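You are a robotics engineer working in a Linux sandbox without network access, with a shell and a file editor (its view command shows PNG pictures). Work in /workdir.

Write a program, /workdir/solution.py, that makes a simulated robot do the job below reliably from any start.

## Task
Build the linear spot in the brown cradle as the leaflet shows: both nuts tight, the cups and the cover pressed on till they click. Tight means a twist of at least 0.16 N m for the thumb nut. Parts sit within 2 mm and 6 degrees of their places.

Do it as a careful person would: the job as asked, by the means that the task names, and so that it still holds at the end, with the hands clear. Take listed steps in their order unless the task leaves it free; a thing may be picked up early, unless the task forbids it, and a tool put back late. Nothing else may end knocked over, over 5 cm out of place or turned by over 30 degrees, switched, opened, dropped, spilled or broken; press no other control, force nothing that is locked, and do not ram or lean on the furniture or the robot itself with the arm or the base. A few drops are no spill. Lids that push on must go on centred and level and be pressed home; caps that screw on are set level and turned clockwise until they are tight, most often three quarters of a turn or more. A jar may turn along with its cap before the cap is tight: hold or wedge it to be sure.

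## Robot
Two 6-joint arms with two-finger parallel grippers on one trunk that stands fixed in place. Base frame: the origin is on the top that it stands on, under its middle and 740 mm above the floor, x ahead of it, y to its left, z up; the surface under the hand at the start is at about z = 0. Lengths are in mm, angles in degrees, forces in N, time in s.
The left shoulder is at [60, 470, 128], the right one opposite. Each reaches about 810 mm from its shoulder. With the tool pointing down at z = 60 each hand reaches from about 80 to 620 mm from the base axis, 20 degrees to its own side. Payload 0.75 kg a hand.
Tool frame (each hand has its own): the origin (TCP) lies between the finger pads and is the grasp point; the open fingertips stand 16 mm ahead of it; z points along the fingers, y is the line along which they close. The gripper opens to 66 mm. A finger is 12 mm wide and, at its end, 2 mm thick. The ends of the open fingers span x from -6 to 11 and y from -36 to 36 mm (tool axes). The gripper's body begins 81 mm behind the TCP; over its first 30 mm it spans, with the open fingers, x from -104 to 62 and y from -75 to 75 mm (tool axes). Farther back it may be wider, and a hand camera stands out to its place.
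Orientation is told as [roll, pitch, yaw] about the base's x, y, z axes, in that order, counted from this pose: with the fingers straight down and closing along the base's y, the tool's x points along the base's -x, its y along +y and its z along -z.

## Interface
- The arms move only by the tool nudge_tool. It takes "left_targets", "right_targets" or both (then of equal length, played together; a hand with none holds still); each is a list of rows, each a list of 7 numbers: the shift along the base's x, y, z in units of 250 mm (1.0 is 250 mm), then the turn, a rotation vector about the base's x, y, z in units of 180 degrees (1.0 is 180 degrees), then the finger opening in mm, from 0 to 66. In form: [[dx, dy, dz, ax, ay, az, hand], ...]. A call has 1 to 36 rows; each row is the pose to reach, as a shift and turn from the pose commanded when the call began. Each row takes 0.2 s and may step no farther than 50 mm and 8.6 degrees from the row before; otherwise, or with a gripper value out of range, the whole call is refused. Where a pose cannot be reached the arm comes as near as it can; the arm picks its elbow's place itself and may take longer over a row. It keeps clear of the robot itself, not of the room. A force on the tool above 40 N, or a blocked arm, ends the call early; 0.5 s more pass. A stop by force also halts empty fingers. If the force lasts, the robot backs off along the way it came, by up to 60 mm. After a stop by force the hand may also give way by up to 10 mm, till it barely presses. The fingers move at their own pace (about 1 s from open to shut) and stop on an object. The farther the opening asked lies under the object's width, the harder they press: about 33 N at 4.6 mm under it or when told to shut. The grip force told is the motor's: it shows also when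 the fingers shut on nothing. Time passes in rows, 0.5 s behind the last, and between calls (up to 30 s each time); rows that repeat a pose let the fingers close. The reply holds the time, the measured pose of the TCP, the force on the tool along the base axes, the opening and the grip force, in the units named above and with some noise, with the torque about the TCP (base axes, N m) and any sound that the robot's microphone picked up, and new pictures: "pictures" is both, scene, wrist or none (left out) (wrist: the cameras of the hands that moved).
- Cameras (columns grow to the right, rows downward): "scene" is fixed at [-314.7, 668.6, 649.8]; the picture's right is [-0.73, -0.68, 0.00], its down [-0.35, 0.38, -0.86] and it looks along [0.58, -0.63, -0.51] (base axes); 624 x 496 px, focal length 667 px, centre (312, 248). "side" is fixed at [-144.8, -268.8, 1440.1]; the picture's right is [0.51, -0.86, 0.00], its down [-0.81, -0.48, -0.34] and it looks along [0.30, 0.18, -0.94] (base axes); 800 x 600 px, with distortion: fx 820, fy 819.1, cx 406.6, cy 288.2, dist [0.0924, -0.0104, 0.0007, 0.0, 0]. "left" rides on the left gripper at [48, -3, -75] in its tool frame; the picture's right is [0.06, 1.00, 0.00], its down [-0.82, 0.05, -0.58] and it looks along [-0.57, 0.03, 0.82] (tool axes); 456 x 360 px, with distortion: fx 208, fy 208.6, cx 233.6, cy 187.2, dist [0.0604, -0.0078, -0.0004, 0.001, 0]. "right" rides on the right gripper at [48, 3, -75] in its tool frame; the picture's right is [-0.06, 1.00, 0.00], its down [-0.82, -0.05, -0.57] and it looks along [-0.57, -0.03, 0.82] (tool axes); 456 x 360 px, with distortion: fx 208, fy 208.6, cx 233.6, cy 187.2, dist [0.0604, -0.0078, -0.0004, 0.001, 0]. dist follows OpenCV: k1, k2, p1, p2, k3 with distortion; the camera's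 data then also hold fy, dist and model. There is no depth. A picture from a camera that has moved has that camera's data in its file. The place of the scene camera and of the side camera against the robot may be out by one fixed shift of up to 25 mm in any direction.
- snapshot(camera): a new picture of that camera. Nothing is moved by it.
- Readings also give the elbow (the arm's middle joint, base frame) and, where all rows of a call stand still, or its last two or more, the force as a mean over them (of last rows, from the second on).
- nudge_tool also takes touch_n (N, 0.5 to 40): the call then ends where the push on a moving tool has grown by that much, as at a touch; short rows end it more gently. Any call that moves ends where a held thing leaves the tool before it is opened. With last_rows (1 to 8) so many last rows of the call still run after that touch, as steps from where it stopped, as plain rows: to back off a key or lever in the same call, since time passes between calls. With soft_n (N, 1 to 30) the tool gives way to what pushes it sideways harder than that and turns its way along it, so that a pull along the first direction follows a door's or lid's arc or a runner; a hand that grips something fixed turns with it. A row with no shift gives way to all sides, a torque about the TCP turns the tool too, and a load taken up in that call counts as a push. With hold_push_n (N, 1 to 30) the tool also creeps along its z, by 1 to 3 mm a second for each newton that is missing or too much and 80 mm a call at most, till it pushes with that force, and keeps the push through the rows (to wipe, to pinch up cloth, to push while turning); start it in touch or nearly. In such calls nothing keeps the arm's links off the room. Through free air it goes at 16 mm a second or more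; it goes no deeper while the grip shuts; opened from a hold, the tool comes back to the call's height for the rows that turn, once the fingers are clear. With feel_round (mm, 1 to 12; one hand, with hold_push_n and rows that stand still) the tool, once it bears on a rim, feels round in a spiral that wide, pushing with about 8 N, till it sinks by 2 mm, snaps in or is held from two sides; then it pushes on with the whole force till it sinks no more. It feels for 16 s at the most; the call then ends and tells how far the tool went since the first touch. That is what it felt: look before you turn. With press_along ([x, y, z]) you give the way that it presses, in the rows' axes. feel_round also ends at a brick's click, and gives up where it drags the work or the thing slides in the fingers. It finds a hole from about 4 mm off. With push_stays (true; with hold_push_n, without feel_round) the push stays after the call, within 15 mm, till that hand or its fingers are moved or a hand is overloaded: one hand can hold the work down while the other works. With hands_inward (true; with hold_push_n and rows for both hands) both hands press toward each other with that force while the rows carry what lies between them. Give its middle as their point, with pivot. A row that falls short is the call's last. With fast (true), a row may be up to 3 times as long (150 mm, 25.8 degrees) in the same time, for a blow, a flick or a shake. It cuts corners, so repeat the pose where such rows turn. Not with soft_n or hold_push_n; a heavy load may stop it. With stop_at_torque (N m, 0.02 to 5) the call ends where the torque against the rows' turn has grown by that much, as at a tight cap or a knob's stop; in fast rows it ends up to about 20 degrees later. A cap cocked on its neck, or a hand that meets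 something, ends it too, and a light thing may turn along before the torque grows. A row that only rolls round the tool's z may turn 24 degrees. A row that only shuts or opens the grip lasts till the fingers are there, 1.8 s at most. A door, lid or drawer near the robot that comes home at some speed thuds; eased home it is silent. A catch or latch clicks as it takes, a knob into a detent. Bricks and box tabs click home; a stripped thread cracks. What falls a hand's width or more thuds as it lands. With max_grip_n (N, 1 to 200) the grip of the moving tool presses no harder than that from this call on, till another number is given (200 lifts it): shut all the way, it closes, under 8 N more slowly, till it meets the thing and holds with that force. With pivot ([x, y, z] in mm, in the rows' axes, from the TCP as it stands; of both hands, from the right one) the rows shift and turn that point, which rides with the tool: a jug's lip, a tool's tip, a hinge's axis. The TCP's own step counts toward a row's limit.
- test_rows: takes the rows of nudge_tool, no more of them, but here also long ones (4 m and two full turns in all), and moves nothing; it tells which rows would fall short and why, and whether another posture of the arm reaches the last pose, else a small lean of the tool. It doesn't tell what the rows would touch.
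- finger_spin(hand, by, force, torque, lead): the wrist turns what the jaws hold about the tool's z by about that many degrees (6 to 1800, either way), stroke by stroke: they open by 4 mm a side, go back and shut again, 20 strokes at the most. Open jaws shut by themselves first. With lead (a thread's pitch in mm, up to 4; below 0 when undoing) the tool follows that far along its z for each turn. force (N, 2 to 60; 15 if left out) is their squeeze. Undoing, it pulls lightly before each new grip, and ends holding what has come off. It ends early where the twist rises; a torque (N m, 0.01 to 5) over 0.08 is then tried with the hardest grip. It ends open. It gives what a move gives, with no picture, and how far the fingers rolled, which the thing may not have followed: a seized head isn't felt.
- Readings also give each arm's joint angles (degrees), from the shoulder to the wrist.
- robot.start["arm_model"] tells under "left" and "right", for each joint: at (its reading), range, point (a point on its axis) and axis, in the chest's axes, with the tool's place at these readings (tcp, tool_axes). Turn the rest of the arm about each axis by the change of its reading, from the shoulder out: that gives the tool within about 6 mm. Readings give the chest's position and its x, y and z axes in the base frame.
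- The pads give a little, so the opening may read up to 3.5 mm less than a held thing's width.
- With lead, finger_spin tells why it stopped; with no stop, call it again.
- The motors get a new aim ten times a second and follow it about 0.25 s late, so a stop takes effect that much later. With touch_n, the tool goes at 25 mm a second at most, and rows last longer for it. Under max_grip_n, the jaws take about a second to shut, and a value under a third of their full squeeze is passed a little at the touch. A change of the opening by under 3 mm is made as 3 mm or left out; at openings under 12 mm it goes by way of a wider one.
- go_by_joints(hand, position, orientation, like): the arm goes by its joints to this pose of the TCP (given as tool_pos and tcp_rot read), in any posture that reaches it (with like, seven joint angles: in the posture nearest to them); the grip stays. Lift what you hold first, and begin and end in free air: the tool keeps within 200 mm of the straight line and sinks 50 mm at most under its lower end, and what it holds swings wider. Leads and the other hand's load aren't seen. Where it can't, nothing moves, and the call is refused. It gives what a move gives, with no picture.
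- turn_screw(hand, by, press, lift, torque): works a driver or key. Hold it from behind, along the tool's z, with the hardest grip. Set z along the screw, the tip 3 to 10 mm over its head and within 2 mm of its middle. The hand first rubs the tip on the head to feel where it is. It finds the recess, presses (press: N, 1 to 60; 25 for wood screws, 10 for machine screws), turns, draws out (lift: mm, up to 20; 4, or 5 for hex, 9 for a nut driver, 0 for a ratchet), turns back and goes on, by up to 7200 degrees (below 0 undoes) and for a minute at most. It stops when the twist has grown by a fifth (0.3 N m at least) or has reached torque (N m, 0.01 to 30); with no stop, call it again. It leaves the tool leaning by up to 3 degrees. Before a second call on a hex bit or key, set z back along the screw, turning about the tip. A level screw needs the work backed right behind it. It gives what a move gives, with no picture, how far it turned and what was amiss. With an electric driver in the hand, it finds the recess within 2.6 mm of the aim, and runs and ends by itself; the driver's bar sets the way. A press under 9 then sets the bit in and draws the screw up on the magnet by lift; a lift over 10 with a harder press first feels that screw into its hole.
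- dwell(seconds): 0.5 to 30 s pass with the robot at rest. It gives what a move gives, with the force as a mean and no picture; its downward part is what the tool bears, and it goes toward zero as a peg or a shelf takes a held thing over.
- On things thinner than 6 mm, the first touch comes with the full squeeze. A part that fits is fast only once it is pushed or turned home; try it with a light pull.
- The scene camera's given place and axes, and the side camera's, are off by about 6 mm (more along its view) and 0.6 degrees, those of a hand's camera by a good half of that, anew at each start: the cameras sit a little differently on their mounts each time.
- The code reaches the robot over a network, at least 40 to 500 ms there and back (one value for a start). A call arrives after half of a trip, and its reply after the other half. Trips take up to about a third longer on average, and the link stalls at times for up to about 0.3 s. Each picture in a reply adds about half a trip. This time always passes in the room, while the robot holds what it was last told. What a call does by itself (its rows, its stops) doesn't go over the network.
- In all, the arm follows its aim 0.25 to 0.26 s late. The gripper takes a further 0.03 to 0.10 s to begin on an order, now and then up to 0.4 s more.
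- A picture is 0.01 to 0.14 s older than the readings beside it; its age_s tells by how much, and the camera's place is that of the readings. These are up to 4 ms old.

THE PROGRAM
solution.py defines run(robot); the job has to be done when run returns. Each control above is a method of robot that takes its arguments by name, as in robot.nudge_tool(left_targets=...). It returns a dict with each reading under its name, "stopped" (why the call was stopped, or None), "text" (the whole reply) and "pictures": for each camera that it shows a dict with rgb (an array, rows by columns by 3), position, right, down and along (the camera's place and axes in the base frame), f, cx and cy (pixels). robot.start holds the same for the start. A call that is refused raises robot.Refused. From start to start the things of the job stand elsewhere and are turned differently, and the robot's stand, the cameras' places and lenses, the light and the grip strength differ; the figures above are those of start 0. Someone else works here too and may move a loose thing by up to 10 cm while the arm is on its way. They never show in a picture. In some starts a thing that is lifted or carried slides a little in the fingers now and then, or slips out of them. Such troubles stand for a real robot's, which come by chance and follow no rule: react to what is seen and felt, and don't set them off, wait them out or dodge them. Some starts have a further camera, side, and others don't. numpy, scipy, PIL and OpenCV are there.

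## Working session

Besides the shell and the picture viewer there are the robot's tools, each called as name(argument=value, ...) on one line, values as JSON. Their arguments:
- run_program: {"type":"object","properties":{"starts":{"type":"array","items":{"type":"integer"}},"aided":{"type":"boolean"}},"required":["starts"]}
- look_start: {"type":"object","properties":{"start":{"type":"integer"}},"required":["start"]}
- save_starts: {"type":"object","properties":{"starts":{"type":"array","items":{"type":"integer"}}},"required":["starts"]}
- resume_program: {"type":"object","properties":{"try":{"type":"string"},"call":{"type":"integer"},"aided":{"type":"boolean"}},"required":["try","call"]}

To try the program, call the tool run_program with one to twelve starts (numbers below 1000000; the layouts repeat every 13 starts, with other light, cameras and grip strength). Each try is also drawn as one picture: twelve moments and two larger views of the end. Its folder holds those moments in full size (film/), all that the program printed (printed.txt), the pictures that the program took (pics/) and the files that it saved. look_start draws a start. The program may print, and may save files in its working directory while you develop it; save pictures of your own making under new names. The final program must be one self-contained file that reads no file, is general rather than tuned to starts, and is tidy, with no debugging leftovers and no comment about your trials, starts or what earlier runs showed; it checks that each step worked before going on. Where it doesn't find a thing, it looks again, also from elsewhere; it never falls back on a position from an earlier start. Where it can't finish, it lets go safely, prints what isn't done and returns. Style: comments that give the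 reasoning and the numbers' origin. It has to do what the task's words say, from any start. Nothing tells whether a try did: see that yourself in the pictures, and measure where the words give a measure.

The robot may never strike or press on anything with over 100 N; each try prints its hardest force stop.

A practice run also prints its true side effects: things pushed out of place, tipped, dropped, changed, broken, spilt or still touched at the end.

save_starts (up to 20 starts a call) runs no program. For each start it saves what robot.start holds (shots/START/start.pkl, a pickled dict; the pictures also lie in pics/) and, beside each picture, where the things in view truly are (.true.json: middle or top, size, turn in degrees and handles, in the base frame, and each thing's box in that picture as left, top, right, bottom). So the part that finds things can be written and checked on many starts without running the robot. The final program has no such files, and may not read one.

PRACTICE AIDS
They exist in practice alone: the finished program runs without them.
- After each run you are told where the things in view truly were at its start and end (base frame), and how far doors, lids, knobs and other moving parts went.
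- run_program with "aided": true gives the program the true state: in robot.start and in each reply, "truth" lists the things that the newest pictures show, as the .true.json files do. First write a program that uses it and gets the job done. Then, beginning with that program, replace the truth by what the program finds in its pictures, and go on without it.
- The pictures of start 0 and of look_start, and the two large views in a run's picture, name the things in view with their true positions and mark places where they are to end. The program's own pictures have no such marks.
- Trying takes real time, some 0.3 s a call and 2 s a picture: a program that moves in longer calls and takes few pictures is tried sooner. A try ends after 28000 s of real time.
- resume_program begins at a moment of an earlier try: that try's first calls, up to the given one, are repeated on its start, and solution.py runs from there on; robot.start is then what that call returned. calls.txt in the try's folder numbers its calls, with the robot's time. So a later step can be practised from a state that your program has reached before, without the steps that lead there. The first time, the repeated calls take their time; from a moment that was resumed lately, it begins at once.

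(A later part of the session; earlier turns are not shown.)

```bash
cd /workdir/dev; cat src/f_motion.py
```

```text
# --------------------------------------------------------------------------------------
# Moving an arm. All poses are true ones; they are turned into commands at the last moment.
# --------------------------------------------------------------------------------------
REACH = 588.0           # shoulder to wrist; the straight arm is 606 long
JOINT_LOW = np.array([-170, -100, 8, -170, 12, -170]) * DEG
JOINT_HIGH = np.array([170, 68, 170, 170, 122, 170]) * DEG
# Wrist, ends of the rail, camera housing (tool axes), and how near test_rows lets each come to the base's axis.
KEEP_OFF = np.array([(0, 0, -HAND, 148), (0, 52, -98, 142), (0, -52, -98, 142), (-78, 0, -108, 120)])
STIFFNESS = np.array([43, 250, 227, 37, 45, 20]) * 1000.0     # N mm for a radian of lead
WEIGHTS = (5.8, 3.3, 4.4)       # N that the motors leave uncarried at elbow, wrist and hand
BAND = np.array([0.25, 0.40, 0.28, 0.14, 0.11, 0.29]) * DEG
BAND_PER_SAG = np.array([0, 0.3, 0.2, 0, 0, 0])
MOST_LEAD = np.array([9, 9, 9, 0.8, 0.8, 1.5]) * DEG       # at the wrist, about 3 N sideways
MOST_DRAG = 0.75 * DEG  # about 6 N at the hand; the shoulder's friction differs by half of that
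APPROACH = 30.0         # the straight way down to a grasp, clear of a small part
SWAY = 1.7              # mm at the hand; just enough to break the wrist loose


def hand_pose(position, heading, tilt=0.0, roll=0.0):
    """Fingers down, the camera looking toward `heading`, the fingertips leaning that way by `tilt`."""
    return shift(np.array(position, float)) @ turn('z', heading) @ turn('y', -tilt) @ turn('x', roll) @ FINGERS_DOWN


def span(kind, hold):
    """A part's size between the pads, given its pose in the tool."""
    length, width, height = SIZES[kind]
    return (length + COIL * (kind == 'clip'), width, height)[np.abs(hold[1, :3]).argmax()]


class Trouble(Exception):
    """A step did not work as planned."""


class Link:
    """The robot and its newest reply, which holds the readings of both arms."""

    def __init__(self, robot):
        self.robot, self.reply = robot, robot.start
        self.snaps = 0

    def call(self, name, **arguments):
        try:
            self.reply = getattr(self.robot, name)(**arguments)
        except self.robot.Refused as refusal:
            raise Trouble(str(refusal))
        self.snaps += 'snap' in (self.reply.get('heard') or '')
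        return self.reply


class Arm(Kinematics):
    """Each joint is a spring between command and link, with dry friction. So a command is the
    wanted angle, plus the spring's stretch under gravity and any wanted push, plus the friction's
    dead band in the way of travel."""

    def __init__(self, link, side):
        super().__init__(side, link.reply)
        self.link = link
        self.aim = self.read_pose(link.reply)           # the commanded pose, in the readings' terms
        self.lost = True                                # is that pose only an estimate?
        self.opening = 66.0
        self.held = self.hold = None                    # the part in the fingers, and its pose in the tool
        self.load = 0.0                                 # N, the weight of what the hand holds
        self.drag = 0.0                                 # by which this shoulder's dead band is wider

    @property
    def angles(self):
        return self.read_angles(self.link.reply)

    @property
    def commanded(self):
        return self.angles_for(self.aim, False)

    @property
    def tool(self):
        return self.chain(self.angles)[-1]

    @property
    def width(self):
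        return self.link.reply[self.side + '_grip_width']

    def is_held_up(self):
        """In free air the upward force reads 2 N at most, but for the load's weight."""
        return self.link.reply[self.side + '_wrist_force'][2] + self.load > 2.5

    def holds(self):
        """The pads give, so the opening reads about 1 mm under the part's width."""
        return abs(self.width - span(self.held.kind, self.hold) + 1.0) < 5

    def held_balls(self):
        return moved(self.hold, outline_balls(self.held.kind))

    def stretch(self, angles, force, point=(0, 0, 0)):
        """How far the commands must lead for the hand to exert a force at a point (tool axes)."""
        frames = self.chain(angles)
        return force @ self.motions(frames, carry(frames[-1], point))[:3] / STIFFNESS

    def sag(self, angles):
        frames = self.chain(angles)
        places = (frames[2][:3, 3], frames[4][:3, 3], carry(frames[5], (-10, 0, -120)), frames[5][:3, 3])
        torque = sum(weight * self.motions(frames, place)[2] * (np.arange(6) < joints)
                     for weight, place, joints in zip((*WEIGHTS, self.load), places, (2, 4, 6, 6)))
        return torque / STIFFNESS

    def rest(self, angles):
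        """The command under which the arm stays where it is."""
        return angles + self.sag(angles)

    def band(self, angles):
        return BAND + BAND_PER_SAG * np.abs(self.sag(angles))

    def strain(self, tool, spare=0.0):
        """0 for an easy posture, more toward a straight arm or a joint's end, infinite beyond."""
        points = carry(tool, KEEP_OFF[:, :3]) - self.shoulder
        length = np.linalg.norm(points[0])
        if length > REACH - spare or (np.hypot(*points.T[:2]) < KEEP_OFF[:, 3] + spare).any():
            return math.inf
        angles = self.angles_for(tool)
        room = np.minimum(angles - JOINT_LOW, JOINT_HIGH - angles) / DEG
        if room.min() < spare:
            return math.inf
        return (max(0.0, length - 540) / 25) ** 2 + (np.maximum(0, 1 - room / (15, 15, 15, 120, 12, 90)) ** 2).sum() * 3

    def raised(self, tool, height):
        """The pose lifted to at least that height, and drawn in as far as the reach demands."""
        tool = shift(0, 0, max(0.0, height - tool[2, 3])) @ tool
        wrist = carry(tool, (0, 0, -HAND)) - self.shoulder
        excess = math.hypot(*wrist[:2]) - math.sqrt((REACH - 1) ** 2 - wrist[2] ** 2)
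        return shift(-unit(wrist * (1, 1, 0)) * max(0.0, excess)) @ tool

    def polar(self, tool):
        """Azimuth, radius and height about the shoulder, lean, and roll. Blending these keeps a
        path within reach and the wrist's roll off its end stops."""
        x, y = tool[:2, 3] - self.shoulder[:2]
        azimuth = math.atan2(y, x)
        local = FINGERS_DOWN @ turn('z', -azimuth) @ tool
        lean = unit(np.cross(UP, local[:3, 2])) * math.acos(min(1.0, local[2, 2]))
        roll = yaw_of(inverse(from_twist(np.r_[0, 0, 0, lean])) @ local)
        return np.r_[azimuth, math.hypot(x, y), tool[2, 3], lean[:2], roll]

    def from_polar(self, polar):
        azimuth, radius, height, lean_x, lean_y, roll = polar
        return (lying(*self.shoulder[:2], azimuth, height) @ shift(radius) @ FINGERS_DOWN
                @ from_twist([0, 0, 0, lean_x, lean_y, 0]) @ turn('z', roll))

    def path(self, goal, start=None, step=28.0):
        """Poses for the rows to a goal, starting and ending gently."""
        a, b = self.polar(self.tool if start is None else start), self.polar(goal)
        change = b - a
        length = math.hypot(change[0] * max(a[1], b[1]), change[1], change[2])
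        swing = abs(change[5] - change[0]) + math.hypot(*change[3:5]) * 1.5
        count = max(1, math.ceil(max(length / step, swing / (6 * DEG))))
        part = np.arange(1, count + 1) / count
        return [self.from_polar(a + change * t) for t in part - 0.25 * np.sin(2 * math.pi * part) / (2 * math.pi)]

    def command(self, commands, opening=None, **options):
        """One call, with a row for each set of joint commands."""
        self.opening = self.opening if opening is None else float(np.clip(opening, 0, 66))
        aims = [self.chain(angles, False)[-1] for angles in commands] or [self.aim]
        rows = [[*difference(aim, self.aim) / np.repeat((250, math.pi), 3), self.opening] for aim in aims]
        options.setdefault('pictures', 'none')
        reply = self.link.call('nudge_tool', **{self.side + '_targets': np.array(rows).tolist()}, **options)
        self.aim = aims[-1]
        short = [name for name in reply if 'out of reach' in name]
        if reply['stopped'] or short:
            # A stop makes the measured pose the commanded one, under which the arm would sink.
            self.lost = True
            if reply['stopped']:
                self.aim = self.read_pose(reply)
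            raise Trouble(reply['stopped'] or short[0])
        return reply

    def reset(self, tool):
        """Rows are relative, and the command is not told. Only this move sets it outright."""
        aim = self.chain(self.rest(self.angles_for(tool)), False)[-1]
        orientation = Rotation.from_matrix((aim @ FINGERS_DOWN)[:3, :3]).as_euler('xyz', degrees=True)
        self.link.call('go_by_joints', hand=self.side, position=aim[:3, 3].tolist(), orientation=orientation.tolist())
        self.aim, self.lost = aim, False

    def follow(self, poses, opening=None, **options):
        """The arm trails by 0.25 s, so the last pose is held for two more rows. Then the lead is
        taken back, or the joints would creep on by it."""
        before, lead, commands = self.angles, np.zeros(6), []
        for pose in poses:
            angles = self.angles_for(pose)
            lead = np.clip(lead + 5 * (angles - before), -self.band(angles), self.band(angles))
            commands.append(self.rest(angles) + lead)
            before = angles
        commands += [commands[-1]] * 2 + [self.rest(before)]
        while len(commands) > 36:
            self.command(commands[:30], opening)
            commands = commands[30:]
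        return self.command(commands, opening, **options)

    def go(self, goal, opening=None, step=28.0, **options):
        if math.dist(carry(goal, (0, 0, -HAND)), self.shoulder) > REACH + 12:
            raise Trouble('the %s arm does not reach that far' % self.side)
        return self.follow(self.path(goal, step=step), opening, **options)

    def look(self):
        """A row that stands still brings the joint readings with the picture; a snapshot does not."""
        return HandPicture(self, self.command([], pictures='wrist'))

    def grip(self, opening, **options):
        self.command([], opening, **options)
        return self.width

    def ease(self, commands, sway=0.0):
        """Blends into new commands. The wrist's joints stick, then jump by 1 to 2 mm at the hand;
        swayed in a shrinking spiral of so many mm they come to rest within 0.5 mm instead."""
        start = self.commanded
        count = max(4 if sway else 2, 1 + int(np.abs(commands - start).sum() / (3 * DEG)))
        rows = [start + (commands - start) * min(1, k / count) for k in range(1, max(count, 12 * bool(sway)) + 2)]
        for k, row in enumerate(rows[:12]):
            phase = (k + 0.5) * math.pi / 2
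            row[3:] += np.array([math.sin(phase), math.cos(phase), math.cos(phase)]) * sway / HAND * (1 - k / 12)
        return self.command(rows)

    def relax(self, push=0.0):
        """Takes all lead off the joints, but for a downward push of so many N."""
        self.ease(self.rest(self.angles) + self.stretch(self.angles, -push * UP))

    def offset(self, goal, point):
        """What a point of the hand (tool axes) lacks to its goal once the shoulder has swung it to
        the goal's height (x, y and turn about z), and the wrist's turns that would make it up."""
        frames = self.chain(self.angles)
        here = frames[-1] @ shift(np.array(point, float))
        slopes = self.motions(frames, here[:3, 3])
        level = (np.eye(6) - np.outer(slopes[:, 1], np.eye(6)[2]) / slopes[2, 1])[[0, 1, 5]]
        gap = level @ difference(goal @ shift(np.array(point, float)), here)
        return gap, np.r_[0, 0, 0, np.linalg.solve(level @ slopes[:, 3:], gap)]

    def steered(self, goal, point):
        """The commands with the wrist's moved on toward the goal's line. The three big joints are
        too coarse for this, and are left as they stick."""
        rest = self.rest(self.angles)
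        return rest + np.clip(self.commanded + 0.65 * self.offset(goal, point)[1] - rest, -MOST_LEAD, MOST_LEAD)

    def settle(self, goal, point, near=0.5, twist=1.0 * DEG):
        """Lines a point of the hand up over its goal. Gives the mm by which it is still off."""
        for attempt in range(8):
            gap = self.offset(goal, point)[0]
            if np.hypot(*gap[:2]) < near and abs(gap[2]) < twist:
                break
            if np.hypot(*gap[:2]) > 3.0 and attempt < 2:
                self.go(shift(0, 0, max(6.0, self.tool[2, 3] - goal[2, 3])) @ goal, step=4)
            else:
                self.ease(self.steered(goal, point), SWAY)
        return np.hypot(*self.offset(goal, point)[0][:2])

    def lower(self, goal, point, height=0.0, force=4.0, sway=SWAY):
        """Lets a point of the hand down by the shoulder to so many mm over its goal, or till it is
        held up with about that force. Above the goal the wrist keeps it in line; below, guides do.
        Gives the height reached."""
        before = math.inf
        for _ in range(20):
            angles = self.angles
            frames = self.chain(angles)
            here = carry(frames[-1], point)
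            over, lever = here[2] - carry(goal, point)[2], -self.motions(frames, here)[2, 1]
            rest, band = self.rest(angles)[1], self.band(angles)[1] + self.drag
            lead, most = self.commanded[1] - rest, band + force * lever / STIFFNESS[1]
            stalled = lead > most - 0.05 * DEG and before - over < 0.3
            if over < height + 0.6 or (stalled and (self.is_held_up() or self.drag >= MOST_DRAG)):
                break
            if stalled:
                self.drag, most = self.drag + MOST_DRAG / 5, most + MOST_DRAG / 5
            commands = self.steered(goal, point) if over > 0 else self.commanded
            lead = max(lead, 0.2 * band) + (0.6 + 0.6 * (over - height)) / lever
            commands[1], before = rest + min(lead, most), over
            self.ease(commands, sway)
        # With its lead left on, the shoulder would creep on by 0.3 mm a second.
        self.ease(self.commanded - np.eye(6)[1] * lead)
        return carry(self.tool, point)[2] - carry(goal, point)[2]

    def roll(self, angle, step, **options):
        """Turns the last joint alone to an angle, by so much a row. Gives the torque against it."""
        start = self.commanded
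        count = max(1, math.ceil(abs(angle - start[5]) / step))
        rows = [start + np.eye(6)[5] * (angle - start[5]) * k / count for k in range(1, count + 1)]
        return self.command(rows + rows[-1:] * 2, **options)[self.side + '_wrist_torque'][2]

    def push(self, point):
        """Loads the joints' springs just as a downward force at the point needs, so the hand does
        not lean sideways on the work, by 3 N more each time till something snaps. The friction
        takes about 4 N of it, and 40 N stop the robot."""
        angles, start, snaps = self.angles, carry(self.tool, point), self.link.snaps
        rest, lead, before = self.rest(angles), self.stretch(angles, -UP, point), 0
        for force in range(12, 43, 3):
            ramp = np.linspace(before, force, 2 + (force - before) // 2)[1:]
            self.command([rest + lead * part for part in (*ramp, force)])
            before = force
            note('  pushed', force, carry(self.tool, point) - start, self.width, self.link.reply[self.side + '_wrist_force'])
            if self.link.snaps > snaps or np.linalg.norm(carry(self.tool, point) - start) > 9:
                break
        self.command([rest + lead * part for part in np.linspace(before, 0, 7)[1:]])

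    def rise(self, height=APPROACH):
        """Straight up and out of the work, where a lost command can be set anew."""
        self.go(self.raised(self.tool, self.tool[2, 3] + height), step=8)
        if self.lost:
            self.reset(self.tool)
```

```bash
cd /workdir/dev; cat src/d_parts.py
```

```text
# --------------------------------------------------------------------------------------
# The parts. Sizes were measured in close pictures. Each frame has its origin at the middle of
# the underside and its x along the part.
# --------------------------------------------------------------------------------------
PLATE_TOP, CARRIER_TOP = 10.0, 53.6
LANDINGS = (0.0, PLATE_TOP, CARRIER_TOP)        # the heights at which a dropped part can come to rest


def plate_shape(top, foot):
    return Shape().box(-145, 145, -40, 50, 0, PLATE_TOP, 2.0, top=top, foot=foot, upright=0)


def with_stops(shape):
    def stop(half, inner, outer):
        block = Shape().line((-half, outer, 18), (half, outer, 18), (0, -6, 0), (0, 0, -8))
        for x in (-half, half):
            block.line((x, inner, 18), (x, outer, 18), (-x, 0, 0), (0, 0, -8))
        return block.solid(-half, half, inner, outer, PLATE_TOP, 18)

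    for angle in (0, math.pi):
        shape.join(stop(14, 115.5, 121.5), turn('z', angle + math.pi / 2))
        for x in (-85, 85):
            shape.join(stop(12, 20.5, 26.5), turn('z', angle) @ shift(x))
    return shape


def with_letters(shape):
    """The straight strokes of the print on the plate."""
    for x in (69.02, 61.19, 57.78, 51.86, 48.40, 30.49, 9.18, -11.64, -48.02, -56.53, -64.35):
        for side in (-0.92, 0.92):
            shape.line((x + side, 37, PLATE_TOP), (x + side, 45.8, PLATE_TOP),
                       (-2 * side, 0, 0), (4 * side, 0, 0), weight=0.5)
    bars = {45.8: ((64, 70), (42.5, 49), (-54.3, -47.5), (-62.3, -56), (-70.2, -64)),
            37.0: ((42.7, 49), (-15.5, -8), (-54, -47.5), (3.5, 9.5), (25, 31), (-32.5, -27))}
    for y, spans in bars.items():
        inward = 1.5 * np.sign(41.4 - y)
        for x0, x1 in spans:
            shape.line((x0, y, PLATE_TOP), (x1, y, PLATE_TOP), (0, inward, 0), (0, -3 * inward, 0))
    return shape


STUDS, CELLS, TABS = (-98, 98), (-64, -32, 0, 32, 64), (-127.2, 127.2)


def sink_shape():
    """The fins hide the foot's edge. The studs' tapered tips, the ledges and the tabs have little contrast."""
    shape = Shape().box(-113.3, 113.3, -17.55, 17.55, 0, 29.6, foot=0, upright=0.3)
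    for stud, angle in zip(STUDS, (0, math.pi)):
        shape.post(stud, 0, 2.6, 30, 52.5, top=0, foot=0.2)
        end = Shape().box(110, 135.2, -11, 11, 11.5, 14.9, top=0.3, foot=0, upright=0)
        shape.join(end.box(126, 128.5, -5.8, 5.8, 14.9, 28.5, top=0.5, foot=0, upright=0.5), turn('z', angle))
    return shape


def drilled(shape, places, radius, height, weight=1.0):
    """The lower rim shows through a hole, which the solid would hide: only the upper one counts."""
    for x in places:
        shape.ring((x, 0, height), radius, 5, -height, 0, weight)
    return shape


def strip_shape():
    shape = drilled(Shape().box(-110, 110, -15, 15, 0, 1.6, foot=0), STUDS, 3.75, 1.6)
    for x in CELLS:
        shape.outline_of(x - 4, x + 4, -4, 4, 2.4, -2, -0.8, 0, 0.3)
    return shape


def lens_shape():
    """A short cylinder on a tapered foot."""
    shape = Shape().post(0, 0, 10.3, 6, 15, 0.3, foot=0).ring((0, 0, 6), 10.4, -10.4, 9, 0.3, 0.5)
    shape.post(0, 0, 6.7, 0, 6, 0.3, top=0, foot=1, wall=0)
    shape.is_clear = True
    return shape


def cup_shape():
    """A tube whose wall is rounded off toward a thin rim."""
    shape = Shape().post(0, 0, 13.85, 0, 17.8, top=0).ring((0, 0, 20.4), 13.85, -1.8, -20, 2.6)
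    return shape.post(0, 0, 12.1, 0, 20.4, top=0, foot=0, wall=0).ring((0, 0, 20.4), 12.1, 1.8, -20, 0, 0.5)


def clip_shape():
    """The frame is that of the orange body; the wire loop points along +x."""
    shape = Shape().box(-6.4, 6.4, -11, 11, 0, 16, 0.4)
    return shape.outline_of(-2.1, 2.1, -6.6, 6.6, 16, 4, -16).solid(6.4, 33, -7.5, 7.5, 1, 3)


SHAPES = {
    'cradle': with_letters(with_stops(plate_shape(0.15, 0))),      # the bevel blurs the outline
    'rails': Shape().box(229, 241, -62, 62, 0, 14).box(369, 381, -62, 62, 0, 14),    # in the cradle's frame
    'leaflet': Shape().box(0, 2, -211, 211, 0, 298, top=0.5, foot=1.0, upright=1.0),
    'sink': sink_shape(),
    'bar': drilled(Shape().box(-110, 110, -15, 15, 0, 4), STUDS, 3.7, 4),
    'strip': strip_shape(),
    'carrier': drilled(drilled(Shape().box(-110, 110, -16, 16, 0, 8), STUDS, 3.5, 8), CELLS, 8.34, 8),
    'nut': drilled(Shape().post(0, 0, 11.0, 2.5, 14, top=0).ring((0, 0, 14), 10.5, -7, -2), [0], 3.25, 14),
    'lens': lens_shape(),
    'cup': cup_shape(),
    'clip': clip_shape(),
    'cover': drilled(Shape().box(-116.5, 116.5, -21.5, 21.5, 0, 38, 0.5), CELLS, 14.7, 38),
}
# A part that has fallen over also shows its underside.
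FALLEN = {
    'sink': sink_shape().outline_of(-113.3, 113.3, -17.55, 17.55, 0, -35, 30),
    'nut': (Shape().post(0, 0, 11.3, 3.2, 13, top=0, foot=1).post(0, 0, 7.6, 0, 3.2, top=0, foot=0.3, wall=0)
            .ring((0, 0, 14), 10.5, -7, -2).ring((0, 0, 14), 3.25, 5, -14).ring((0, 0, 0), 3.2, 4, 14)),
    'cup': cup_shape().ring((0, 0, 0), 10.9, 2.9, 20),
}
# The leaflet is an A3 board; its frame lies in its lower edge, with z up its face and x behind it.
LEAFLET_LEAN, LEAFLET_FOOT = 30.3 * DEG, 4.4
SIZES = {'sink': (226, 36, 30), 'bar': (220, 30, 4), 'strip': (220, 30, 1.6), 'carrier': (220, 32, 8),
         'nut': (22, 22, 14), 'lens': (20.6, 20.6, 15), 'cup': (27.6, 27.6, 20), 'clip': (12.8, 22, 16),
         'cover': (233, 43, 38), 'cradle': (290, 90, PLATE_TOP)}
COIL = 6.5              # by which a clip's spring stands out from its body, low down on the loop's side
ROUND, FLAT = ('nut', 'lens', 'cup'), ('bar', 'strip', 'carrier')
# Colour against the table's, in logarithms (brightness, red over green, green over blue): the
# mean and the spread. Metal and gloss vary much in brightness.
TINTS = {'cradle': ((-0.35, 0.40, 0.24), (0.35, 0.13, 0.13)), 'sink': ((0.0, 0.11, -0.09), (0.8, 0.11, 0.075)),
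         'bar': ((0.05, 0.50, 0.44), (0.7, 0.2, 0.16)), 'strip': ((0.07, -0.50, 0.32), (0.5, 0.28, 0.2)),
         'carrier': ((0.65, 0.09, 0.02), (0.3, 0.12, 0.1)), 'nut': ((0.15, 0.30, 0.95), (0.8, 0.22, 0.4)),
         'lens': ((0.47, 0.06, -0.05), (0.25, 0.1, 0.08)), 'cup': ((-1.8, 0.04, 0.0), (1.2, 0.3, 0.3)),
         'clip': ((-0.05, 0.66, 0.38), (0.6, 0.25, 0.3)), 'cover': ((0.62, 0.08, -0.02), (0.35, 0.12, 0.1))}


def is_long(kind):
    return SIZES[kind][0] > 100


def rolled(kind, degrees):
    """A part's pose when it is turned about its length and touches the table, its middle over the origin."""
    pose = turn('x', degrees * DEG) @ shift(0, 0, -SIZES[kind][2] / 2)
    return shift(0, 0, -carry(pose, FALLEN.get(kind, SHAPES[kind]).edges[:, :3])[:, 2].min()) @ pose


def lies_of(kind):
    """How a part can come to rest after a fall: upright, on its side or, if round, upside down.
    A lens can also lie on its taper."""
    if kind in ROUND:
        sides = [rolled(kind, lean) for lean in ((90, 59) if kind == 'lens' else (90,))]
        return [np.eye(4), rolled(kind, 180)] + [turn('z', yaw * DEG) @ lie for lie in sides for yaw in range(0, 360, 30)]
    return [np.eye(4)] + [turn('z', yaw) @ rolled(kind, 90) for yaw in (0, math.pi) if kind in ('sink', 'cover')]


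class Thing:
    def __init__(self, kind, pose, score=1.0):
        self.kind, self.pose, self.score = kind, pose, score

    @property
    def has_fallen(self):
        return self.pose[2, 2] < 0.6

    @property
    def shape(self):
        return FALLEN[self.kind] if self.has_fallen and self.kind in FALLEN else SHAPES[self.kind]


def gather(things, weight=0.0):
    """Some things as one shape. The lenses' edges are too faint to count among the others."""
    shape = Shape()
    for thing in things:
        shape.join(thing.shape, thing.pose, weight * (not thing.shape.is_clear))
    return shape
```

```bash
cd /workdir; ls runs/055_start77 | head -30; ls runs/055_start77 | wc -l; grep -n "" runs/055_start77/out.txt | sed -n '/CLIP/,$p' | cut -c1-170 | head -150
```

```text
__pycache__
calls.txt
ck_1011.pkl
ck_1038.pkl
ck_1077.pkl
ck_1108.pkl
ck_1156.pkl
ck_1226.pkl
ck_1299.pkl
ck_1379.pkl
ck_149.pkl
ck_201.pkl
ck_246.pkl
ck_294.pkl
ck_416.pkl
ck_551.pkl
ck_584.pkl
ck_618.pkl
ck_653.pkl
ck_685.pkl
ck_718.pkl
ck_751.pkl
ck_788.pkl
ck_824.pkl
ck_863.pkl
ck_899.pkl
ck_929.pkl
ck_961.pkl
ck_98.pkl
ck_985.pkl
38
562:CLIP 1038 2792 right True 0.4 [ 299.11 -485.97   -0.92] [386.99 -81.19  25.  ] tilt 5 9.0
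563:  refit clip [-1.09  1.28  0.09 -0.1   0.16  0.86] 1.0 48
564:  refit clip [-0.19  0.23  0.07  0.04  0.05  0.21] 1.0 54
565:  at grasp [ 0.6  -0.57  0.18  0.87  0.75  0.01]
566:  in hand [-0.03 -0.1   0.01  0.26  0.02 -0.01] 0.97 33 21.4
567:  in hand [-0.16  0.24 -0.12 -0.13  0.31  0.11] 1.0 33 21.4
568:  in hand [ 0.1  -0.09  0.45  0.06  0.69 -0.47] 1.0 32 21.4
569:    aligned ['cradle'] [-0.11 -0.03 -0.03 -0.01  0.    0.05] 1.0 20
570:    aligned ['sink'] [-0.53  1.65  0.01  0.   -0.   -0.24] 0.78 263
571:  measured [1.64 0.65 0.06 0.09 0.13 0.08] 1.0 off [ 1.01 -0.98  5.48 -0.06  0.06  0.09]
572:  settled 1063 [ 0.09  0.47 -0.19]
573:    aligned ['cradle'] [-0.04 -0.02 -0.02 -0.01 -0.    0.01] 0.99 19
574:    aligned ['sink'] [-0.41  1.36  0.01  0.    0.   -0.19] 0.81 258
575:  measured [-0.19 -0.15  0.16  0.03  0.03 -0.  ] 0.98 off [-0.5   0.69  6.68  0.39  0.42  0.22]
576:  settled 1064 [ 0.14  0.3  -0.19]
577:  lowered to 34.5 1068 [ 0.75 -0.59 -5.43 -0.49 -0.53 -0.06] [1.6, 0.6, -0.8]
578:  lowered to 25.0 1072 [ 0.33  0.19  0.19 -0.67 -0.73  0.04] [1.8, 2.0, -0.4]
579:    aligned ['cradle'] [ 0.1   0.24  0.04 -0.04 -0.    0.03] 0.99 52
580:    aligned ['sink'] [-0.11  1.25 -0.   -0.    0.   -0.12] 0.73 350
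581:  seat clip 1077 [ 0.23  0.15 -0.21 -0.24  1.16  0.25] 1.0 49
582:    aligned ['cradle'] [ 0.1   0.24  0.04 -0.04 -0.    0.03] 0.99 52
583:    aligned ['sink'] [ 0.    1.16  0.   -0.01  0.   -0.1 ] 0.74 399
584:    aligned ['carrier'] [-0.05  0.11  0.    0.   -0.    0.02] 0.76 202
585:  sink at [ 1.51 -0.43 -0.04]
586:   real 3252 cpu 86
587:CHECKPOINT 1077 1077
588:CLIP 1077 2891 right False 0.4 [ 193.45 -357.18   -0.22] [145.   0.   0.] tilt 5 9.0
589:  refit clip [ 0.13 -1.07  0.04  0.11 -0.33 -0.69] 1.0 54
590:  refit clip [ 0.26 -0.24  0.05 -0.02 -0.12  0.09] 1.0 58
591:  at grasp [-0.84  0.53 -0.32  0.56  0.89 -0.01]
592:  in hand [-0.24  0.66 -0.06 -0.44 -0.28 -0.03] 0.98 40 21.4
593:  in hand [ 0.1   0.04 -0.19 -0.31 -0.05 -0.  ] 1.0 40 21.4
594:  in hand [-0.13 -0.11  0.37 -0.59 -0.42 -0.76] 0.98 40 21.4
595:  lowered to -1.5 1105 [-0.18 -0.62  0.3  -0.64  0.25 -0.01] [0.2, 0.0, 0.1]
596:   real 3304 cpu 90
597:CHECKPOINT 1108 1108
598:CLIP 1108 2964 left True 0.4 [145.31  -0.57   0.  ] [384.49 174.36  25.  ] tilt 5 9.0
599:  refit clip [-1.24 -0.29 -0.01 -0.01  0.    0.25] 1.0 50
600:  refit clip [0.23 0.12 0.01 0.   0.09 0.16] 0.98 54
601:  at grasp [ 0.09  0.21  1.4  -0.28  0.16  0.05]
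602:  in hand [-0.29 -0.64  0.39  0.04  0.01  0.01] 1.0 31 21.4
603:  in hand [ 0.12  0.02  0.15 -0.06 -0.01 -0.05] 1.0 31 21.4
604:  in hand [0.08 0.22 0.09 0.01 0.56 0.13] 1.0 31 21.4
605:    aligned ['cradle'] [0.03 0.01 0.01 0.01 0.   0.03] 1.0 16
606:    aligned ['sink'] [-0.46 -1.8   0.01  0.   -0.    0.23] 0.86 236
607:  measured [ 1.75 -0.49 -0.18  0.02 -0.21 -0.14] 1.0 off [ 3.23  0.99  7.04  0.02 -0.34  0.14]
608:  settled 1134 [ 0.29 -0.05 -0.05]
609:    aligned ['cradle'] [ 0.19 -0.01  0.1  -0.02 -0.01  0.01] 0.97 17
610:    aligned ['sink'] [-0.46 -1.98  0.02 -0.   -0.    0.25] 0.83 239
611:  measured [ 0.15  0.15 -0.07 -0.02  0.08  0.02] 1.0 off [-0.62 -0.62  7.32 -0.54  0.21  0.05]
612:  settled 1135 [ 0.34 -0.17 -0.09]
613:  lowered to 34.5 1142 [ 0.28  0.57 -4.71  0.38 -0.59 -0.01] [0.8, -1.6, -0.3]
614:  lowered to 25.0 1151 [ 0.45 -0.06  0.25  0.95 -0.78  0.05] [-1.8, 1.3, -0.4]
615:    aligned ['cradle'] [-0.01 -0.21  0.12  0.    0.01  0.05] 0.99 59
616:    aligned ['sink'] [ 0.95 -1.58  0.02 -0.   -0.   -0.14] 0.86 325
617:  seat clip 1156 [-0.13  0.83  0.33 -0.02  0.91  0.56] 1.0 53
618:    aligned ['cradle'] [-0.03 -0.21  0.12  0.    0.01  0.05] 0.99 57
619:    aligned ['sink'] [ 0.98 -1.53  0.04 -0.01 -0.   -0.15] 0.88 380
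620:    aligned ['carrier'] [ 0.35  0.1   0.   -0.   -0.   -0.15] 0.94 184
621:  sink at [-0.04 -1.05 -0.2 ]
622:   real 3437 cpu 91
623:CHECKPOINT 1156 1156
624:COVER 1156 3098 right True 2.4 [ 531.14 -223.16    0.2 ] [386.38  45.62  36.3 ] tilt 29 9.0
625:  refit cover [-0.13 -0.47  1.04 -0.03 -0.01 -0.04] 0.97 267
626:  refit cover [-0.15 -0.05  0.    0.04  0.07 -0.02] 1.0 276
627:  at grasp [ 1.1  -0.48  0.48  0.55  0.61 -0.33]
628:  in hand [-0.29 -1.06  0.22 -0.1   0.02 -0.04] 0.99 256 42.2
629:  in hand [-0.07 -0.03  0.03 -0.04  0.01 -0.02] 0.97 256 42.2
630:  in hand [-0.08  0.1   0.09 -0.02  0.03 -0.05] 0.98 255 42.2
631:    aligned ['cradle'] [ 0.01  0.    0.    0.   -0.   -0.  ] 0.7 1
632:    aligned ['sink'] [ 0.06  0.11  0.    0.    0.   -0.19] 0.9 133
633:    aligned ['cradle'] [0. 0. 0. 0. 0. 0.] 0.0 0
634:    aligned ['sink'] [0. 0. 0. 0. 0. 0.] 0.0 0
635:  measured [ 0.2  -0.1  -0.14 -0.14 -0.05  0.06] 0.97 off [ 1.79 -0.2   5.76 -0.4  -0.24  0.22]
636:  settled 1180 [ 0.36 -0.6   0.15]
637:    aligned ['cradle'] [ 0.04 -0.    0.03  0.01 -0.   -0.01] 1.0 1
638:    aligned ['sink'] [ 0.11  0.06 -0.    0.    0.   -0.13] 0.9 134
639:    aligned ['cradle'] [0. 0. 0. 0. 0. 0.] 0.0 0
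640:    aligned ['sink'] [0. 0. 0. 0. 0. 0.] 0.0 0
641:  measured [-0.13  0.02  0.05 -0.03  0.02  0.02] 0.97 off [ 0.99 -0.19  6.04 -0.24 -0.04 -0.14]
642:  settled 1184 [0.15 0.05 0.03]
643:  lowered to 63.0 1188 [-0.47  0.37 -5.41  0.36  0.9  -0.03] [-1.0, 0.8, -1.0]
644:    aligned ['cradle'] [ 0.04 -0.01  0.03  0.   -0.   -0.01] 1.0 1
645:    aligned ['sink'] [-0.01 -0.12 -0.    0.    0.   -0.08] 0.9 49
646:    aligned ['cradle'] [0. 0. 0. 0. 0. 0.] 0.0 0
647:    aligned ['sink'] [0. 0. 0. 0. 0. 0.] 0.0 0
648:  measured [ 0.26 -0.12 -0.07 -0.1  -0.04 -0.05] 0.97 off [ 1.27 -0.05  4.41  0.15 -0.08 -0.15]
649:  settled 1192 [ 0.48 -0.24 -0.2 ]
650:    aligned ['cradle'] [ 0.02 -0.    0.02  0.   -0.   -0.  ] 0.85 1
651:    aligned ['sink'] [ 0.15 -0.06  0.    0.    0.   -0.1 ] 0.91 49
652:    aligned ['cradle'] [0. 0. 0. 0. 0. 0.] 0.0 0
653:    aligned ['sink'] [0. 0. 0. 0. 0. 0.] 0.0 0
654:  measured [-0.08  0.08 -0.03  0.04  0.03  0.04] 0.96 off [ 0.73  0.04  4.84 -0.05  0.1   0.25]
655:  settled 1198 [-0.28 -0.33 -0.01]
656:  lowered to 49.0 1202 [-0.21  1.08 -4.92  0.64  0.79 -0.01] [2.4, 1.6, -0.9]
657:    aligned ['cradle'] [ 0.02 -0.    0.02  0.   -0.   -0.  ] 0.85 1
658:    aligned ['sink'] [ 0.24 -0.12  0.    0.   -0.   -0.06] 0.98 28
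659:    aligned ['cradle'] [0. 0. 0. 0. 0. 0.] 0.0 0
660:    aligned ['sink'] [0. 0. 0. 0. 0. 0.] 0.0 0
661:  measured [-0.04 -0.08  0.08 -0.04  0.03 -0.05] 0.98 off [ 0.19 -0.8   4.44 -0.02  0.18 -0.35]
662:  settled 1206 [0.3  0.11 0.06]
663:    aligned ['cradle'] [ 0.02  0.    0.01  0.   -0.   -0.  ] 0.55 1
664:    aligned ['sink'] [ 0.24 -0.05  0.    0.   -0.   -0.06] 0.98 28
665:    aligned ['cradle'] [0. 0. 0. 0. 0. 0.] 0.0 0
666:    aligned ['sink'] [0. 0. 0. 0. 0. 0.] 0.0 0
667:  measured [-0.08  0.03  0.02 -0.    0.01  0.02] 0.98 off [ 0.37 -0.22  4.99  0.03  0.07 -0.05]
668:  settled 1208 [0.35 0.18 0.05]
669:  lowered to 36.0 1213 [ 0.31 -1.4   1.24  0.32  0.03 -0.09] [3.0, 2.6, 4.4]
670:    aligned ['cradle'] [ 0.02 -0.01  0.02  0.   -0.   -0.01] 0.55 1
671:    aligned ['sink'] [ 0.15  0.23  0.    0.   -0.   -0.04] 0.97 28
672:    aligned ['cradle'] [-0.03  0.41  0.27  0.02  0.02 -0.02] 1.0 24
673:    aligned ['sink'] [0. 0. 0. 0. 0. 0.] 0.0 0
674:  seat cover 1220 [ 0.18 -0.09  3.51 -0.36 -1.21 -0.3 ] 0.95 458
675:    aligned ['cradle'] [ 0.57  0.06  0.24  0.12 -0.   -0.1 ] 1.0 60
676:    aligned ['sink'] [ 0.4   0.63 -0.    0.    0.    0.15] 0.94 10
677:  seat cover 1223 [ 0.08  0.57  3.24 -0.05 -1.23 -0.32] 0.98 246
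678:    aligned ['cradle'] [-0.13  0.05  0.12  0.    0.    0.04] 0.92 65
679:    aligned ['sink'] [ 0.11  0.41 -0.    0.    0.    0.12] 1.0 10
680:  seat cover 1226 [-0.    0.18  3.34 -0.26 -1.29 -0.5 ] 0.99 285
681:   real 3635 cpu 94
682:TROUBLE 1226 the cover is not seated
683:CHECKPOINT 1226 1226
684:COVER 1226 3283 left True 0.7 [386.2   45.62  39.64] [386.38  45.62  36.3 ] tilt 13 9.0
685:  refit cover [-0.7   0.4   0.19  0.12  1.34  0.12] 0.99 272
686:  refit cover [ 0.02 -0.21 -0.14 -0.05  0.01  0.03] 0.97 276
687:  at grasp [ 0.04 -0.02 -0.79 -0.15  0.18  0.05]
688:  in hand [ 0.39  0.34  0.26 -0.02 -0.08  0.19] 0.97 267 42.2
689:  in hand [-0.02 -0.02  0.01 -0.03  0.   -0.01] 0.97 267 42.2
690:  in hand [ 0.05  0.03 -0.02  0.06  0.01 -0.  ] 0.98 267 42.2
691:    aligned ['cradle'] [ 0.02  0.01  0.01 -0.   -0.    0.  ] 0.89 1
692:    aligned ['sink'] [ 0.65  1.27  0.   -0.   -0.    0.1 ] 0.96 40
693:    aligned ['cradle'] [0. 0. 0. 0. 0. 0.] 0.0 0
694:    aligned ['sink'] [0. 0. 0. 0. 0. 0.] 0.0 0
695:  measured [ 0.52  0.17 -0.42  0.35 -0.13  0.05] 0.87 off [ 0.7   0.92  5.86  0.6  -0.32  0.41]
696:  settled 1250 [-0.14  0.63 -0.05]
697:    aligned ['cradle'] [ 0.    0.01  0.    0.   -0.    0.  ] 0.69 0
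698:    aligned ['sink'] [ 0.48  1.39  0.    0.   -0.    0.07] 0.96 35
699:    aligned ['cradle'] [0. 0. 0. 0. 0. 0.] 0.0 0
700:    aligned ['sink'] [0. 0. 0. 0. 0. 0.] 0.0 0
701:  measured [-0.21  0.05  0.15  0.    0.03 -0.03] 0.86 off [ 0.79  0.56  6.12  0.63 -0.35 -0.  ]
702:  settled 1252 [-0.17  0.41 -0.02]
703:  lowered to 63.0 1258 [-0.08 -0.76 -5.22 -0.27  0.55 -0.09] [1.9, -1.5, -0.1]
704:    aligned ['cradle'] [ 0.02  0.01  0.01 -0.   -0.    0.  ] 1.0 1
705:    aligned ['sink'] [ 0.37  1.04  0.   -0.   -0.    0.06] 1.0 30
706:    aligned ['cradle'] [-0.02 -0.    0.01  0.    0.    0.  ] 1.0 4
707:    aligned ['sink'] [0. 0. 0. 0. 0. 0.] 0.0 0
708:  measured [-0.01  0.04 -0.03 -0.02 -0.02 -0.03] 0.87 off [ 0.17 -0.08  3.73  0.11  0.17  0.1 ]
709:  settled 1261 [ 0.37 -0.08 -0.14]
710:    aligned ['cradle'] [ 0.02  0.01  0.01 -0.   -0.    0.  ] 0.89 1
711:    aligned ['sink'] [ 0.29  0.45  0.   -0.   -0.    0.12] 0.72 30
```

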